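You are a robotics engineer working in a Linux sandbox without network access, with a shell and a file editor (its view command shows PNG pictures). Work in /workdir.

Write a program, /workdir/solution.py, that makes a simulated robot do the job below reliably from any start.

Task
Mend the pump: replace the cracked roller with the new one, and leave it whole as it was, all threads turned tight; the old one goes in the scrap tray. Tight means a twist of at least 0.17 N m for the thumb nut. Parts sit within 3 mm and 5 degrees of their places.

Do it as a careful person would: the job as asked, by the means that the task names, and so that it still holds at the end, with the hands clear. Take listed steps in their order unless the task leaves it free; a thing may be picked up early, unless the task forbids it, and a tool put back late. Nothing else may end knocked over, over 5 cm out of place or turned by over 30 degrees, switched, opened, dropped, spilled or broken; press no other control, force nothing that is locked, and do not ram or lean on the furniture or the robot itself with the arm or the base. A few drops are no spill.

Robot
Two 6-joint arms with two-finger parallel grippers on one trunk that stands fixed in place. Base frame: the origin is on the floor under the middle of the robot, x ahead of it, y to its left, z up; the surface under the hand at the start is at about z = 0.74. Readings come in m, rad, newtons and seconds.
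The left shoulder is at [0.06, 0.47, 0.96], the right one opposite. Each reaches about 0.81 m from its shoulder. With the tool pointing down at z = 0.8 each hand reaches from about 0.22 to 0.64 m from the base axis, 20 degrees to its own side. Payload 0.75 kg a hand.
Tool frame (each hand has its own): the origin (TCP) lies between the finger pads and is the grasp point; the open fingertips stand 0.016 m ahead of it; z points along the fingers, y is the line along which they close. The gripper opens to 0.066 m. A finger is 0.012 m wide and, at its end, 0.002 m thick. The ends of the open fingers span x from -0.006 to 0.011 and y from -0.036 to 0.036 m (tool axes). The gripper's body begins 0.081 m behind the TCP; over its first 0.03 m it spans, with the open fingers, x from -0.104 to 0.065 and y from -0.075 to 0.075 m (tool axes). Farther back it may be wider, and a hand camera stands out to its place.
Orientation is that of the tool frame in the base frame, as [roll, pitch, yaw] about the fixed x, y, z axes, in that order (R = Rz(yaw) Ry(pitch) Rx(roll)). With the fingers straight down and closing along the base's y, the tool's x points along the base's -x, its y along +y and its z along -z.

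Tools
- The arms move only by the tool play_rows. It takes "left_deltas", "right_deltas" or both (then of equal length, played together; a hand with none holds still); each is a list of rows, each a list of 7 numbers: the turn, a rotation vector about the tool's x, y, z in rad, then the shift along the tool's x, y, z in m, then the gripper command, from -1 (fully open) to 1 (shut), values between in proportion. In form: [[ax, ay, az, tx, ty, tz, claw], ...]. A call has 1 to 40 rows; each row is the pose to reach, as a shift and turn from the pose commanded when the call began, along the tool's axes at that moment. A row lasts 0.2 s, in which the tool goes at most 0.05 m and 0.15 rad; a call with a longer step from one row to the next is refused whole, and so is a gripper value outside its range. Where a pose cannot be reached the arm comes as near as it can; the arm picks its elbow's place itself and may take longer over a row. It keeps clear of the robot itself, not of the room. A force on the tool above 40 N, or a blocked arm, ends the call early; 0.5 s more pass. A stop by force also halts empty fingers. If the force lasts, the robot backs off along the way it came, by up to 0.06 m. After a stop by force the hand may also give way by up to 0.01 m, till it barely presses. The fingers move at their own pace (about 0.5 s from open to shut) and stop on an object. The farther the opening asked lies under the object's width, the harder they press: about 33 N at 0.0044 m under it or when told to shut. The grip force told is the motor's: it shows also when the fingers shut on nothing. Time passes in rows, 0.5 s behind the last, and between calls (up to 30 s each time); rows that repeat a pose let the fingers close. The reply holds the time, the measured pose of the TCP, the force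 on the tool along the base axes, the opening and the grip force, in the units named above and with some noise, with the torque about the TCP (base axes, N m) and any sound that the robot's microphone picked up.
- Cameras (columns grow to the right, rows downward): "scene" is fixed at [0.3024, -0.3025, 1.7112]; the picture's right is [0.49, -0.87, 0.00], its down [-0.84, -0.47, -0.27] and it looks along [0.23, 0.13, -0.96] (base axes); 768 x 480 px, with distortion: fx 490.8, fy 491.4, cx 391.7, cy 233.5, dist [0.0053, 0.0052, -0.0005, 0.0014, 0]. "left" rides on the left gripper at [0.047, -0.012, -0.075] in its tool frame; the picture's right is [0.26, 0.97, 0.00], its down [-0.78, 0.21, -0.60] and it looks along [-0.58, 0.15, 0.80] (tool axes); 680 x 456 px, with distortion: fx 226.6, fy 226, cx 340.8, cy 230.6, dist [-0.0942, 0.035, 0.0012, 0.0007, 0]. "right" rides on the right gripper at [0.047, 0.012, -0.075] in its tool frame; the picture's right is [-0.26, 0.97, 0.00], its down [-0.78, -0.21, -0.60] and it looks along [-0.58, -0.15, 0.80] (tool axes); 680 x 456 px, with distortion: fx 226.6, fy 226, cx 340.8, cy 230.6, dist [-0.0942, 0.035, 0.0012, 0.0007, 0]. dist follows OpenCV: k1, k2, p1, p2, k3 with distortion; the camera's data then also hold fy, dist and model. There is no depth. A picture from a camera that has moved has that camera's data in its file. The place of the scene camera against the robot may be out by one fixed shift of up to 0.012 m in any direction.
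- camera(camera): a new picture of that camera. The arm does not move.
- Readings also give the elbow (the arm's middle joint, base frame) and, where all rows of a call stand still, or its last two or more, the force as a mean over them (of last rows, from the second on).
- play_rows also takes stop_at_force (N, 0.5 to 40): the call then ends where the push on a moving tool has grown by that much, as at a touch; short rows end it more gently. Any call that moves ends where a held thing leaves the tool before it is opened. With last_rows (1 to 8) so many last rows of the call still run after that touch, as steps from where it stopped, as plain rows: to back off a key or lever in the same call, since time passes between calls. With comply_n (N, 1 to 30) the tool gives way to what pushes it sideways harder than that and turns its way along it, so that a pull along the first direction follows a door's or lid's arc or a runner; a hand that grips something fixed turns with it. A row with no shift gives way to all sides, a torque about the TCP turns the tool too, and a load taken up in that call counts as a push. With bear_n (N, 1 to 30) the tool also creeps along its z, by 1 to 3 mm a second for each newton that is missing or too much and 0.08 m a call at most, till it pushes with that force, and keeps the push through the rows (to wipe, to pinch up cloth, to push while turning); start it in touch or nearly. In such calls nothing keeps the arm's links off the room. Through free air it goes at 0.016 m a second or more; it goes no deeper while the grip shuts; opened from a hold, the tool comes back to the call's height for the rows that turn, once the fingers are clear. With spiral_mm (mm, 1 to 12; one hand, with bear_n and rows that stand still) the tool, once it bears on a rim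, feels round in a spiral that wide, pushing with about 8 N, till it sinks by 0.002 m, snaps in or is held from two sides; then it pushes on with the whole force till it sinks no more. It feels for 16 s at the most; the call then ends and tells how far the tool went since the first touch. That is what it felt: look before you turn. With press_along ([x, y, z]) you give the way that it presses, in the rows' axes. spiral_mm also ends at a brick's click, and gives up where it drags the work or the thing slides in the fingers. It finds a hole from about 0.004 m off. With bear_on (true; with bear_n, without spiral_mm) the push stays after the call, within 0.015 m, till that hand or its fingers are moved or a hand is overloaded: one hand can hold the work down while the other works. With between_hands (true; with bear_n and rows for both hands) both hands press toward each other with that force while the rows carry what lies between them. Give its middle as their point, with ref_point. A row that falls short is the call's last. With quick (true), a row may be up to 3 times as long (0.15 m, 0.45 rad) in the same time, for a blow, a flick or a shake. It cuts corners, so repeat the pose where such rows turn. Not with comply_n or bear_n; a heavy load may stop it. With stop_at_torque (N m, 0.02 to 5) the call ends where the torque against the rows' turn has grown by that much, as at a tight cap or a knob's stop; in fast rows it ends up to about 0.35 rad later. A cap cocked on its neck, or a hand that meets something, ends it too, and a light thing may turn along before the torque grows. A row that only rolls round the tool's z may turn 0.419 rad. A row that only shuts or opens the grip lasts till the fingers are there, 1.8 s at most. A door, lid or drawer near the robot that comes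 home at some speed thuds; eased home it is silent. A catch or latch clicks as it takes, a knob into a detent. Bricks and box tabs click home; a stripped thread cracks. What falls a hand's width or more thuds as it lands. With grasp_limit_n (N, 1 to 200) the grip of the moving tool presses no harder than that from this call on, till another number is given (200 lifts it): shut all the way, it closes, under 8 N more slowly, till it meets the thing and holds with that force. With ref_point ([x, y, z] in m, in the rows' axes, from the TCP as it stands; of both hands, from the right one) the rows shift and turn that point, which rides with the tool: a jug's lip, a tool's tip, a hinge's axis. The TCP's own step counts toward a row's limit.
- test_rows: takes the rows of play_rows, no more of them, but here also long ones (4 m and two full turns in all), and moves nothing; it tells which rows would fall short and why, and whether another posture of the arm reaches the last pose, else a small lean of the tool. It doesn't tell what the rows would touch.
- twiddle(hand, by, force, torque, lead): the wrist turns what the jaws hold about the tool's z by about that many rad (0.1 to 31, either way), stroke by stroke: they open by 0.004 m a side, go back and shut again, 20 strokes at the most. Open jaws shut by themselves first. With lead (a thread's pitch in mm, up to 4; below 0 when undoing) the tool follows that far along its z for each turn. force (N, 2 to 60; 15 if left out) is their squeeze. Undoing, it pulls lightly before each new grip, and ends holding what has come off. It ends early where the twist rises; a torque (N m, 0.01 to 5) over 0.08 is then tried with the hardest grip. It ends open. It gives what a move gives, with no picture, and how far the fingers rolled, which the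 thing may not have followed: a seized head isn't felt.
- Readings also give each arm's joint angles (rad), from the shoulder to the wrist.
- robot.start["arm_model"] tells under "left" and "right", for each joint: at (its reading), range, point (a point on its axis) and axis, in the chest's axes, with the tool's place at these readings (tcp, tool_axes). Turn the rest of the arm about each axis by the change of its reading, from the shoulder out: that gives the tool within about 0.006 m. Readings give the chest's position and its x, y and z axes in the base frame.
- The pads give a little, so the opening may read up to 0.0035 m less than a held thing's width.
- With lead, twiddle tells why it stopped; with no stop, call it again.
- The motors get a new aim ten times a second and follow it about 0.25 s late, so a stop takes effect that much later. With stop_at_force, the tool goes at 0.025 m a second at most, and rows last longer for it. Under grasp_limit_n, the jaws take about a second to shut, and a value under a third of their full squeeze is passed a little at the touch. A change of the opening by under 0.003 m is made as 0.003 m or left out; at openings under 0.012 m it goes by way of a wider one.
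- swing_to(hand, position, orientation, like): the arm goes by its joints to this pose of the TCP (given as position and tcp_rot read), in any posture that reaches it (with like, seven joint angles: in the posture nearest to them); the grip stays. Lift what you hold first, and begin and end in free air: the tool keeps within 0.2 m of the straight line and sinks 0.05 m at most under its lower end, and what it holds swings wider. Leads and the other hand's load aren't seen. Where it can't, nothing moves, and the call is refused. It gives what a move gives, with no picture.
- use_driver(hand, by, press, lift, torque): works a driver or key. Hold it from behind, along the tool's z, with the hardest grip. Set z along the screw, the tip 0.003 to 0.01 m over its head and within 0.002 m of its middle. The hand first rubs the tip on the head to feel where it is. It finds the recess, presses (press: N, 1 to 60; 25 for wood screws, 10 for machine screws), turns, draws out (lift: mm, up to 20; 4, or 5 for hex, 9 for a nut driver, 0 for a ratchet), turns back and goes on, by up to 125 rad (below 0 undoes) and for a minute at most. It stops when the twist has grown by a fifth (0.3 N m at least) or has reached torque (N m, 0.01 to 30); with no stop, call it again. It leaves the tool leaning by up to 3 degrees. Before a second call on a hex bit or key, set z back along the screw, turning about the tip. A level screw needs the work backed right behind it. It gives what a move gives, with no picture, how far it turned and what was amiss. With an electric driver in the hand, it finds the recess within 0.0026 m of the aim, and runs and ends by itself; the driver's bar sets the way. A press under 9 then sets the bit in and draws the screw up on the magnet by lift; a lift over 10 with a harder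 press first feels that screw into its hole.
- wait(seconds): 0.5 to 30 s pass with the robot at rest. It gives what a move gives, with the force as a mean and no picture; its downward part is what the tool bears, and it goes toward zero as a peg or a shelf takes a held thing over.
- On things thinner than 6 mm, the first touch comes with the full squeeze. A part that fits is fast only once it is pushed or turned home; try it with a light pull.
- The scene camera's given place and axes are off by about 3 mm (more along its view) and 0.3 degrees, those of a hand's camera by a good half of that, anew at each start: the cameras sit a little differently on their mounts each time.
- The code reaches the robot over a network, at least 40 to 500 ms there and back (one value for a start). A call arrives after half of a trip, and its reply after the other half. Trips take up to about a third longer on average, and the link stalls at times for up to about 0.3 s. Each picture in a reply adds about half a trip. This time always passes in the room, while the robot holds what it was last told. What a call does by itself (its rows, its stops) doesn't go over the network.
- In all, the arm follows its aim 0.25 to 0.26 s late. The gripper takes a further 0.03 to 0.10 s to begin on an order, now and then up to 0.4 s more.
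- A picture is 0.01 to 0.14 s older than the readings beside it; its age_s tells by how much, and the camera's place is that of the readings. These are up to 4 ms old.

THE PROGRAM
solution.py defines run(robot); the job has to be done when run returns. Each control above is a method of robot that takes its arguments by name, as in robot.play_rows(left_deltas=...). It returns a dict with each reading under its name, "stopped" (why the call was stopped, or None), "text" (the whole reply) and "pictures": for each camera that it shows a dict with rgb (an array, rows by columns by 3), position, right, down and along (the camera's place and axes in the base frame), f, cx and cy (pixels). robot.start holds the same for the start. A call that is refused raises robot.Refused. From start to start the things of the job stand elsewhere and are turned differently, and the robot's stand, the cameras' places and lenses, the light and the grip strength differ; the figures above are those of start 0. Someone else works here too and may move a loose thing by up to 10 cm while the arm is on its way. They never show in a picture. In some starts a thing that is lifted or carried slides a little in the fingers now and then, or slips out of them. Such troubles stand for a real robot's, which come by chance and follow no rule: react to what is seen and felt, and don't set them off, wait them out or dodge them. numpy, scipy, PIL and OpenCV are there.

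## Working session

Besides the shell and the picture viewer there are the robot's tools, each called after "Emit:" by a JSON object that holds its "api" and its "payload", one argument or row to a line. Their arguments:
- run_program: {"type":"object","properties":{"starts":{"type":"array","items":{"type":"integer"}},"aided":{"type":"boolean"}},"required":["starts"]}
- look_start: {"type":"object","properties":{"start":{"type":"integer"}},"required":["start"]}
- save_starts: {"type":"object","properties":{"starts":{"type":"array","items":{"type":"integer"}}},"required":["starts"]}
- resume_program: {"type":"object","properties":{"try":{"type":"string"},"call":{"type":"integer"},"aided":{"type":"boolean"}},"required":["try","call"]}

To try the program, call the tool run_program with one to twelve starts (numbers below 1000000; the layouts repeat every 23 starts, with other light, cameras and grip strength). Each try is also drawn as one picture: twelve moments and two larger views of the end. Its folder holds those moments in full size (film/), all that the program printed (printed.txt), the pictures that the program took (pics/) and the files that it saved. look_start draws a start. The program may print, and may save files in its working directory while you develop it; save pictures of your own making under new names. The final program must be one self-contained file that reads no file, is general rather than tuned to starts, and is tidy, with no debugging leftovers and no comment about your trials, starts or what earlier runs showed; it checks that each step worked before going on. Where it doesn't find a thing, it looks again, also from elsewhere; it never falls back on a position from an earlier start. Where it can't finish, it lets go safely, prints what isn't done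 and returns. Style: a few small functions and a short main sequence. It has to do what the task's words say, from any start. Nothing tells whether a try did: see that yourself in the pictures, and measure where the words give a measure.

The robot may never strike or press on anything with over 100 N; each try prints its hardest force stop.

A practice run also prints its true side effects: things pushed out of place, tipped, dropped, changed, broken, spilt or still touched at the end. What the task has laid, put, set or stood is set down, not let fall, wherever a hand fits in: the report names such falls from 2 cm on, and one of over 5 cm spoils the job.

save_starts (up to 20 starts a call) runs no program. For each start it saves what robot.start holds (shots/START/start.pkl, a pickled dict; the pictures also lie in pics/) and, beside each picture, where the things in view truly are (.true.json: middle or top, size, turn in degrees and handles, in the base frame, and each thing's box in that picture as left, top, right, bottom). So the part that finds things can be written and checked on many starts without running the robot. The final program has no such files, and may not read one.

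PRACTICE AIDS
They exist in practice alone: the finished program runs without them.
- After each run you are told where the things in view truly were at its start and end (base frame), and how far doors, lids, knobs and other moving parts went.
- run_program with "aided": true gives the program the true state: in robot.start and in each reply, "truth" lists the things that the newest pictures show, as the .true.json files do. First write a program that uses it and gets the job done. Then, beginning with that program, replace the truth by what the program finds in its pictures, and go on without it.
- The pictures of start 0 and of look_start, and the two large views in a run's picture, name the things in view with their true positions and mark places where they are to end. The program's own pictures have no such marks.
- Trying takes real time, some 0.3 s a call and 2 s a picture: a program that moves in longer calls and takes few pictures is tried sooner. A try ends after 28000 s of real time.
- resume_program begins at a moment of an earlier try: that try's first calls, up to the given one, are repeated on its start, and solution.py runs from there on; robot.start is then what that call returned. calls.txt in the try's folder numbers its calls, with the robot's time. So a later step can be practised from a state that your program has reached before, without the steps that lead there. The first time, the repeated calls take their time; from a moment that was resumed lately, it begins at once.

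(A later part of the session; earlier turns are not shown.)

View /tmp/e4838.png

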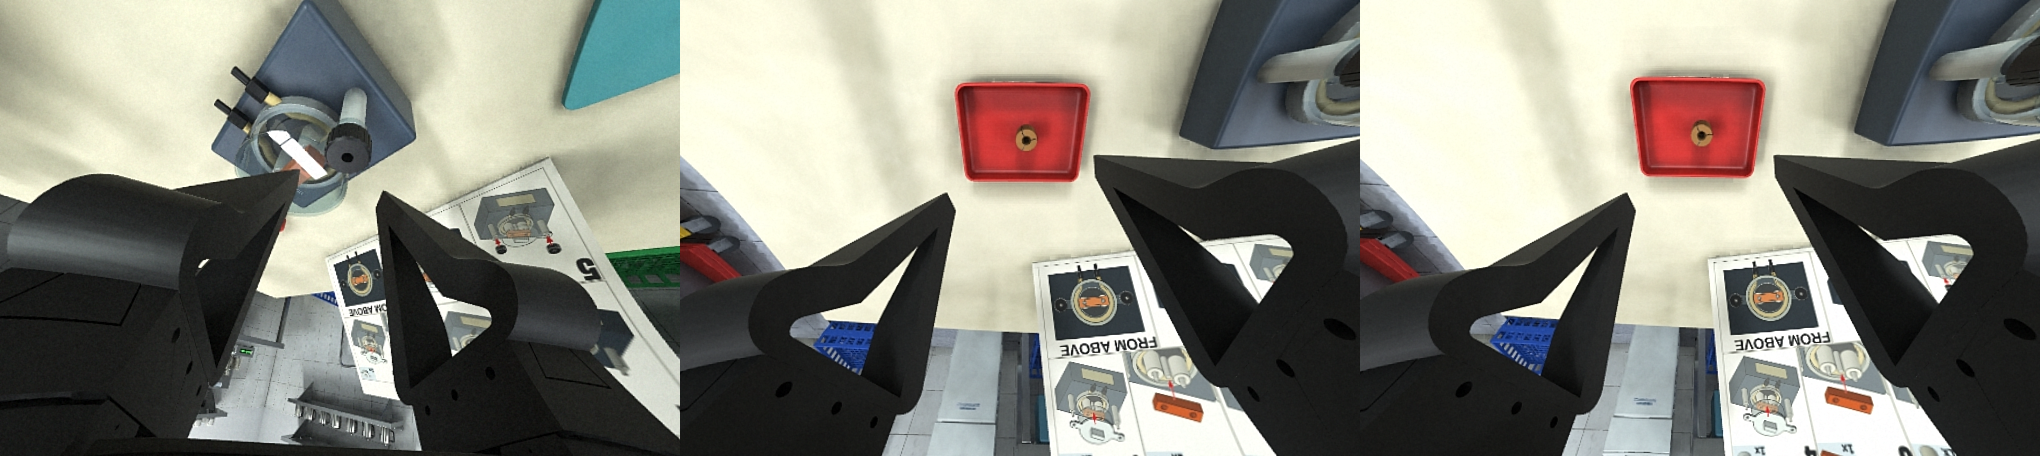

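View /workdir/runs/055_start4841/film.png

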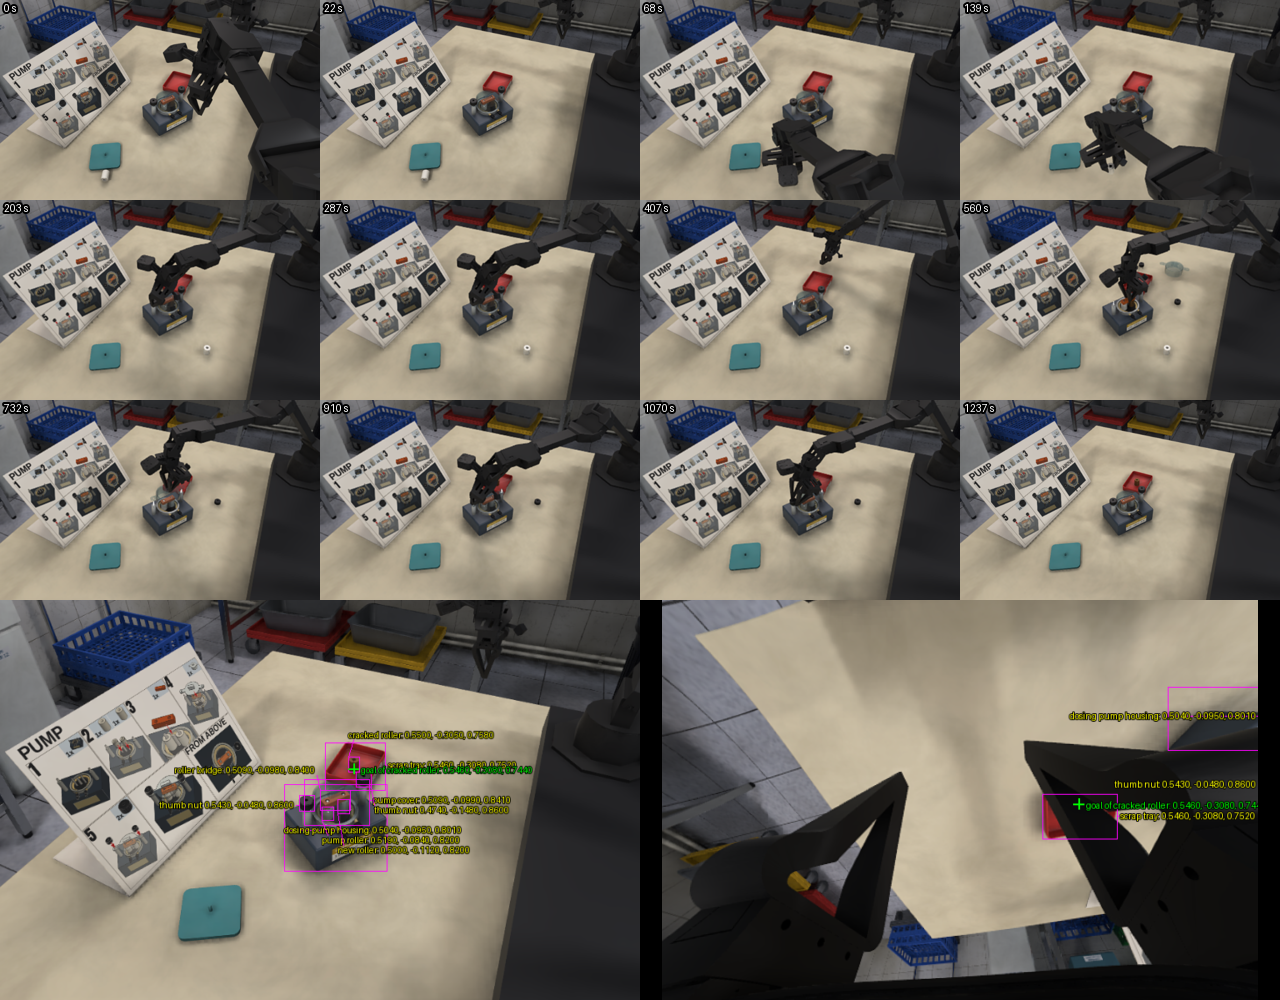

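Emit:
{"api": "run_program", "payload": {
  "starts": [4830,4834,4835,4842,4845,4846,4847,4848,4850,4851,4852]
}}

```text
start 4830: the program ran to its end; ended at 1078 s after 530 calls; force stops 0; side effects: none; picture: runs/056_start4830/film.png
truly, at the start (base frame, m): dosing pump housing middle [0.529, -0.137, 0.801], turned -117.0 degrees; pump roller middle [0.542, -0.125, 0.82], turned -117.0 degrees; new roller middle [0.587, 0.147, 0.762], turned 110.0 degrees; roller bridge middle [0.534, -0.14, 0.84], turned -117.0 degrees; pump cover middle [0.534, -0.14, 0.841], turned -117.0 degrees; thumb nut middle [0.562, -0.086, 0.86], turned -117.0 degrees; thumb nut middle [0.506, -0.194, 0.86], turned -117.0 degrees; cracked roller middle [0.526, -0.155, 0.82], turned -117.0 degrees; scrap tray top [0.516, -0.374, 0.744], turned -91.0 degrees; doser spares board middle [0.546, 0.141, 0.75], turned -78.0 degrees; scrap tray middle [0.516, -0.374, 0.752], turned -91.0 degrees
truly, at the end (base frame, m): dosing pump housing middle [0.527, -0.136, 0.801], turned -116.0 degrees; pump roller middle [0.54, -0.124, 0.82], turned -116.0 degrees; new roller middle [0.525, -0.154, 0.82], turned 77.0 degrees; roller bridge middle [0.533, -0.139, 0.84], turned -117.0 degrees; pump cover middle [0.534, -0.138, 0.841], turned -116.0 degrees; thumb nut middle [0.506, -0.193, 0.86], turned -139.0 degrees; cracked roller middle [0.519, -0.375, 0.758], turned -160.0 degrees; scrap tray top [0.516, -0.374, 0.744], turned -91.0 degrees; scrap tray middle [0.516, -0.374, 0.752], turned -91.0 degrees
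Trouble: the bridge is not where it should be.
The pump is mended.

start 4834: the program ran to its end; ended at 315 s after 129 calls; force stops 0; side effects: none; picture: runs/056_start4834/film.png
truly, at the start (base frame, m): dosing pump housing middle [0.455, -0.143, 0.801], turned -126.0 degrees; pump roller middle [0.47, -0.132, 0.82], turned -126.0 degrees; new roller middle [0.636, 0.119, 0.751], turned -94.0 degrees; roller bridge middle [0.46, -0.146, 0.84], turned -126.0 degrees; pump cover middle [0.46, -0.146, 0.841], turned -126.0 degrees; thumb nut middle [0.496, -0.097, 0.86], turned -126.0 degrees; thumb nut middle [0.425, -0.196, 0.86], turned -126.0 degrees; cracked roller middle [0.45, -0.16, 0.82], turned -126.0 degrees; scrap tray top [0.629, -0.381, 0.744], turned -110.0 degrees; doser spares board middle [0.568, 0.155, 0.75], turned -93.0 degrees; scrap tray middle [0.629, -0.381, 0.752], turned -110.0 degrees
truly, at the end (base frame, m): dosing pump housing middle [0.455, -0.143, 0.801], turned -126.0 degrees; new roller middle [0.682, 0.029, 0.751], turned -62.0 degrees; thumb nut middle [0.496, -0.097, 0.86], turned -126.0 degrees; scrap tray top [0.629, -0.381, 0.744], turned -110.0 degrees; scrap tray middle [0.629, -0.381, 0.752], turned -110.0 degrees
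Trouble: the new roller is not where it should be.
Trouble: the fingers do not get to their place.
Trouble: the fingers do not get to their place.
Trouble: the fingers do not get to their place.
Trouble: the fingers do not get to their place.
Not done: lay the new roller ready; take off the thumb nut; take off the thumb nut; take off the cover; take off the bridge; tell which roller is cracked; put it in the scrap tray; mount the new roller; mount the bridge; mount the cover; screw a thumb nut on tight; screw a thumb nut on tight; check the scrap tray.

start 4835: the program ran to its end; ended at 1180 s after 517 calls; force stops 0; side effects: none; picture: runs/056_start4835/film.png
truly, at the start (base frame, m): dosing pump housing middle [0.456, -0.063, 0.801], turned -145.0 degrees; pump roller middle [0.474, -0.058, 0.82], turned -145.0 degrees; new roller middle [0.585, 0.178, 0.762], turned 48.0 degrees; roller bridge middle [0.46, -0.068, 0.84], turned -145.0 degrees; pump cover middle [0.46, -0.068, 0.841], turned -145.0 degrees; thumb nut middle [0.51, -0.033, 0.86], turned -145.0 degrees; thumb nut middle [0.41, -0.103, 0.86], turned -145.0 degrees; cracked roller middle [0.445, -0.078, 0.82], turned -145.0 degrees; scrap tray top [0.57, -0.377, 0.744], turned -107.0 degrees; doser spares board middle [0.552, 0.147, 0.75], turned -73.0 degrees
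truly, at the end (base frame, m): dosing pump housing middle [0.455, -0.063, 0.801], turned -144.0 degrees; pump roller middle [0.472, -0.058, 0.82], turned -144.0 degrees; new roller middle [0.445, -0.078, 0.82], turned -9.0 degrees; roller bridge middle [0.458, -0.068, 0.84], turned -144.0 degrees; pump cover middle [0.459, -0.069, 0.841], turned -144.0 degrees; thumb nut middle [0.508, -0.033, 0.86], turned -160.0 degrees; thumb nut middle [0.409, -0.104, 0.86], turned -151.0 degrees; cracked roller middle [0.574, -0.374, 0.758], turned -179.0 degrees; scrap tray top [0.57, -0.377, 0.744], turned -107.0 degrees; scrap tray middle [0.57, -0.377, 0.752], turned -107.0 degrees
Trouble: the new roller is not where it should be.
The pump is mended.

start 4842: the program ran to its end; ended at 1203 s after 589 calls; force stops 0; side effects: none; picture: runs/056_start4842/film.png
truly, at the start (base frame, m): dosing pump housing middle [0.526, -0.103, 0.801], turned -117.0 degrees; pump roller middle [0.539, -0.09, 0.82], turned -117.0 degrees; new roller middle [0.474, 0.146, 0.762], turned -66.0 degrees; roller bridge middle [0.531, -0.105, 0.84], turned -117.0 degrees; pump cover middle [0.531, -0.105, 0.841], turned -117.0 degrees; thumb nut middle [0.558, -0.051, 0.86], turned -117.0 degrees; thumb nut middle [0.504, -0.16, 0.86], turned -117.0 degrees; cracked roller middle [0.523, -0.121, 0.82], turned -117.0 degrees; scrap tray top [0.509, -0.358, 0.744], turned -94.0 degrees; doser spares board middle [0.51, 0.17, 0.75], turned -72.0 degrees; scrap tray middle [0.509, -0.358, 0.752], turned -94.0 degrees
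truly, at the end (base frame, m): dosing pump housing middle [0.514, -0.105, 0.801], turned -117.0 degrees; pump roller middle [0.526, -0.093, 0.82], turned -116.0 degrees; new roller middle [0.511, -0.123, 0.82], turned -93.0 degrees; roller bridge middle [0.519, -0.108, 0.84], turned -117.0 degrees; pump cover middle [0.52, -0.107, 0.841], turned -117.0 degrees; thumb nut middle [0.547, -0.053, 0.86], turned -163.0 degrees; thumb nut middle [0.491, -0.162, 0.86], turned -115.0 degrees; cracked roller middle [0.515, -0.354, 0.758], turned -156.0 degrees; scrap tray top [0.509, -0.358, 0.744], turned -94.0 degrees; scrap tray middle [0.509, -0.358, 0.752], turned -94.0 degrees; doser spares board middle [0.51, 0.17, 0.75], turned -72.0 degrees
Trouble: the new roller is not where it should be.
Trouble: the place is out of reach.
The pump is mended.

start 4845: the program ran to its end; ended at 992 s after 451 calls; force stops 0; side effects: none; picture: runs/056_start4845/film.png
truly, at the start (base frame, m): dosing pump housing middle [0.434, -0.002, 0.801], turned -114.0 degrees; pump roller middle [0.447, 0.011, 0.82], turned -114.0 degrees; new roller middle [0.586, 0.195, 0.754], turned -149.0 degrees; roller bridge middle [0.44, -0.005, 0.84], turned -114.0 degrees; pump cover middle [0.44, -0.005, 0.841], turned -114.0 degrees; thumb nut middle [0.465, 0.051, 0.86], turned -114.0 degrees; thumb nut middle [0.414, -0.06, 0.86], turned -114.0 degrees; cracked roller middle [0.432, -0.02, 0.82], turned -114.0 degrees; scrap tray top [0.524, -0.311, 0.744], turned -72.0 degrees; doser spares board middle [0.495, 0.228, 0.75], turned -68.0 degrees; scrap tray middle [0.524, -0.311, 0.752], turned -72.0 degrees
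truly, at the end (base frame, m): dosing pump housing middle [0.432, 0.001, 0.801], turned -112.0 degrees; pump roller middle [0.444, 0.014, 0.82], turned -112.0 degrees; new roller middle [0.432, -0.017, 0.82], turned 134.0 degrees; roller bridge middle [0.438, -0.001, 0.84], turned -112.0 degrees; pump cover middle [0.438, -0.002, 0.841], turned -112.0 degrees; thumb nut middle [0.46, 0.055, 0.86], turned -120.0 degrees; thumb nut middle [0.415, -0.058, 0.86], turned -155.0 degrees; cracked roller middle [0.53, -0.31, 0.758], turned -151.0 degrees; scrap tray top [0.524, -0.311, 0.744], turned -72.0 degrees; scrap tray middle [0.524, -0.311, 0.752], turned -72.0 degrees; doser spares board middle [0.495, 0.228, 0.75], turned -68.0 degrees
The pump is mended.

start 4846: the program ran to its end; ended at 998 s after 514 calls; force stops 0; side effects: none; picture: runs/056_start4846/film.png
truly, at the start (base frame, m): dosing pump housing middle [0.467, -0.088, 0.801], turned -117.0 degrees; pump roller middle [0.481, -0.076, 0.82], turned -117.0 degrees; new roller middle [0.557, 0.16, 0.762], turned -76.0 degrees; roller bridge middle [0.473, -0.091, 0.84], turned -117.0 degrees; pump cover middle [0.473, -0.091, 0.841], turned -117.0 degrees; thumb nut middle [0.501, -0.037, 0.86], turned -117.0 degrees; thumb nut middle [0.445, -0.145, 0.86], turned -117.0 degrees; cracked roller middle [0.465, -0.106, 0.82], turned -117.0 degrees; scrap tray top [0.554, -0.323, 0.744], turned -77.0 degrees; scrap tray middle [0.554, -0.323, 0.752], turned -77.0 degrees; doser spares board middle [0.533, 0.211, 0.75], turned -98.0 degrees
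truly, at the end (base frame, m): dosing pump housing middle [0.466, -0.087, 0.801], turned -116.0 degrees; pump roller middle [0.478, -0.075, 0.82], turned -116.0 degrees; new roller middle [0.464, -0.106, 0.82], turned -114.0 degrees; roller bridge middle [0.471, -0.091, 0.84], turned -116.0 degrees; pump cover middle [0.472, -0.09, 0.841], turned -116.0 degrees; thumb nut middle [0.498, -0.035, 0.86], turned -170.0 degrees; thumb nut middle [0.444, -0.145, 0.86], turned -139.0 degrees; cracked roller middle [0.555, -0.321, 0.758], turned -154.0 degrees; scrap tray top [0.554, -0.323, 0.744], turned -77.0 degrees; scrap tray middle [0.554, -0.323, 0.752], turned -77.0 degrees; doser spares board middle [0.533, 0.211, 0.75], turned -98.0 degrees
The pump is mended.

start 4847: the program ran to its end; ended at 1061 s after 514 calls; force stops 0; side effects: none; picture: runs/056_start4847/film.png
truly, at the start (base frame, m): dosing pump housing middle [0.437, -0.074, 0.801], turned -120.0 degrees; pump roller middle [0.451, -0.062, 0.82], turned -120.0 degrees; new roller middle [0.561, 0.197, 0.762], turned 9.0 degrees; roller bridge middle [0.443, -0.077, 0.84], turned -120.0 degrees; pump cover middle [0.443, -0.077, 0.841], turned -120.0 degrees; thumb nut middle [0.473, -0.024, 0.86], turned -120.0 degrees; thumb nut middle [0.412, -0.129, 0.86], turned -120.0 degrees; cracked roller middle [0.434, -0.091, 0.82], turned -120.0 degrees; scrap tray top [0.501, -0.299, 0.744], turned -115.0 degrees; doser spares board middle [0.538, 0.171, 0.75], turned -118.0 degrees; scrap tray middle [0.501, -0.299, 0.752], turned -115.0 degrees
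truly, at the end (base frame, m): dosing pump housing middle [0.436, -0.074, 0.801], turned -120.0 degrees; pump roller middle [0.45, -0.063, 0.82], turned -121.0 degrees; new roller middle [0.433, -0.091, 0.82], turned -45.0 degrees; roller bridge middle [0.441, -0.077, 0.84], turned -121.0 degrees; pump cover middle [0.44, -0.077, 0.841], turned -120.0 degrees; thumb nut middle [0.41, -0.13, 0.86], turned -128.0 degrees; cracked roller middle [0.501, -0.297, 0.758], turned -150.0 degrees; scrap tray top [0.501, -0.299, 0.744], turned -115.0 degrees; scrap tray middle [0.501, -0.299, 0.752], turned -115.0 degrees; doser spares board middle [0.538, 0.171, 0.75], turned -118.0 degrees
The pump is mended.

start 4848: the program ran to its end; ended at 755 s after 378 calls; force stops 0; side effects: none; picture: runs/056_start4848/film.png
truly, at the start (base frame, m): dosing pump housing middle [0.443, -0.094, 0.801], turned -22.0 degrees; pump roller middle [0.429, -0.082, 0.82], turned -22.0 degrees; new roller middle [0.583, 0.129, 0.762], turned 14.0 degrees; roller bridge middle [0.445, -0.088, 0.84], turned -22.0 degrees; pump cover middle [0.445, -0.088, 0.841], turned -22.0 degrees; thumb nut middle [0.388, -0.065, 0.86], turned -22.0 degrees; thumb nut middle [0.501, -0.111, 0.86], turned -22.0 degrees; cracked roller middle [0.461, -0.094, 0.82], turned -22.0 degrees; scrap tray top [0.555, -0.314, 0.744], turned -76.0 degrees; doser spares board middle [0.552, 0.171, 0.75], turned -97.0 degrees; scrap tray middle [0.555, -0.314, 0.752], turned -76.0 degrees
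truly, at the end (base frame, m): dosing pump housing middle [0.44, -0.095, 0.801], turned -23.0 degrees; pump roller middle [0.426, -0.083, 0.82], turned -23.0 degrees; new roller middle [0.458, -0.095, 0.82], turned -93.0 degrees; roller bridge middle [0.443, -0.089, 0.84], turned -23.0 degrees; pump cover middle [0.442, -0.089, 0.841], turned -23.0 degrees; thumb nut middle [0.386, -0.065, 0.86], turned -30.0 degrees; thumb nut middle [0.498, -0.113, 0.86], turned -23.0 degrees; cracked roller middle [0.557, -0.315, 0.758], turned 8.0 degrees; scrap tray top [0.555, -0.314, 0.744], turned -76.0 degrees; scrap tray middle [0.555, -0.314, 0.752], turned -76.0 degrees; doser spares board middle [0.552, 0.171, 0.75], turned -97.0 degrees
Trouble: the cover is not where it should be.
The pump is mended.

start 4850: the program ran to its end; ended at 1012 s after 487 calls; force stops 0; side effects: none; picture: runs/056_start4850/film.png
truly, at the start (base frame, m): dosing pump housing middle [0.441, -0.035, 0.801], turned -97.0 degrees; pump roller middle [0.449, -0.019, 0.82], turned -97.0 degrees; new roller middle [0.545, 0.249, 0.762], turned 59.0 degrees; roller bridge middle [0.447, -0.036, 0.84], turned -97.0 degrees; pump cover middle [0.447, -0.036, 0.841], turned -97.0 degrees; thumb nut middle [0.454, 0.024, 0.86], turned -97.0 degrees; thumb nut middle [0.44, -0.097, 0.86], turned -97.0 degrees; cracked roller middle [0.445, -0.053, 0.82], turned -97.0 degrees; scrap tray top [0.57, -0.223, 0.744], turned -123.0 degrees; doser spares board middle [0.516, 0.237, 0.75], turned -117.0 degrees
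truly, at the end (base frame, m): dosing pump housing middle [0.438, -0.031, 0.801], turned -93.0 degrees; pump roller middle [0.445, -0.015, 0.82], turned -93.0 degrees; new roller middle [0.443, -0.049, 0.82], turned 35.0 degrees; roller bridge middle [0.445, -0.031, 0.84], turned -93.0 degrees; pump cover middle [0.445, -0.032, 0.841], turned -93.0 degrees; thumb nut middle [0.447, 0.029, 0.86], turned -71.0 degrees; thumb nut middle [0.441, -0.093, 0.86], turned -103.0 degrees; cracked roller middle [0.573, -0.223, 0.758], turned -146.0 degrees; doser spares board middle [0.516, 0.237, 0.75], turned -117.0 degrees; scrap tray middle [0.57, -0.223, 0.752], turned -123.0 degrees
The pump is mended.

start 4851: the program ran to its end; ended at 1062 s after 508 calls; force stops 0; side effects: none; picture: runs/056_start4851/film.png
truly, at the start (base frame, m): dosing pump housing middle [0.475, -0.077, 0.801], turned -168.0 degrees; pump roller middle [0.494, -0.079, 0.82], turned -168.0 degrees; new roller middle [0.523, 0.142, 0.754], turned -27.0 degrees; roller bridge middle [0.477, -0.083, 0.84], turned -168.0 degrees; pump cover middle [0.477, -0.083, 0.841], turned -168.0 degrees; thumb nut middle [0.536, -0.071, 0.86], turned -168.0 degrees; thumb nut middle [0.417, -0.095, 0.86], turned -168.0 degrees; cracked roller middle [0.46, -0.086, 0.82], turned -168.0 degrees; scrap tray top [0.622, -0.287, 0.744], turned -105.0 degrees
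truly, at the end (base frame, m): dosing pump housing middle [0.477, -0.08, 0.801], turned -173.0 degrees; pump roller middle [0.494, -0.084, 0.82], turned -172.0 degrees; new roller middle [0.461, -0.087, 0.82], turned -101.0 degrees; roller bridge middle [0.478, -0.085, 0.84], turned -173.0 degrees; pump cover middle [0.477, -0.086, 0.841], turned -173.0 degrees; thumb nut middle [0.538, -0.078, 0.86], turned 163.0 degrees; thumb nut middle [0.417, -0.093, 0.86], turned 147.0 degrees; cracked roller middle [0.624, -0.288, 0.758], turned -173.0 degrees; scrap tray top [0.623, -0.287, 0.744], turned -105.0 degrees; doser spares board middle [0.55, 0.23, 0.75], turned -80.0 degrees; scrap tray middle [0.623, -0.287, 0.752], turned -105.0 degrees
Trouble: the thumb nut is not in the fingers.
The pump is mended.

start 4852: the program ran to its end; ended at 1053 s after 520 calls; force stops 0; side effects: none; picture: runs/056_start4852/film.png
truly, at the start (base frame, m): dosing pump housing middle [0.516, -0.102, 0.801], turned -110.0 degrees; pump roller middle [0.528, -0.088, 0.82], turned -110.0 degrees; new roller middle [0.542, 0.209, 0.754], turned 169.0 degrees; roller bridge middle [0.522, -0.104, 0.84], turned -110.0 degrees; pump cover middle [0.522, -0.104, 0.841], turned -110.0 degrees; thumb nut middle [0.543, -0.047, 0.86], turned -110.0 degrees; thumb nut middle [0.501, -0.161, 0.86], turned -110.0 degrees; cracked roller middle [0.516, -0.12, 0.82], turned -110.0 degrees; scrap tray top [0.582, -0.333, 0.744], turned -66.0 degrees; scrap tray middle [0.582, -0.333, 0.752], turned -66.0 degrees; doser spares board middle [0.512, 0.132, 0.75], turned -87.0 degrees
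truly, at the end (base frame, m): dosing pump housing middle [0.51, -0.098, 0.801], turned -105.0 degrees; pump roller middle [0.521, -0.083, 0.82], turned -105.0 degrees; new roller middle [0.512, -0.116, 0.82], turned 141.0 degrees; roller bridge middle [0.517, -0.1, 0.84], turned -105.0 degrees; pump cover middle [0.516, -0.099, 0.841], turned -106.0 degrees; thumb nut middle [0.532, -0.041, 0.86], turned -141.0 degrees; thumb nut middle [0.5, -0.158, 0.86], turned -152.0 degrees; cracked roller middle [0.585, -0.335, 0.758], turned -153.0 degrees; scrap tray top [0.582, -0.333, 0.744], turned -66.0 degrees; scrap tray middle [0.582, -0.333, 0.752], turned -66.0 degrees
The pump is mended.
```

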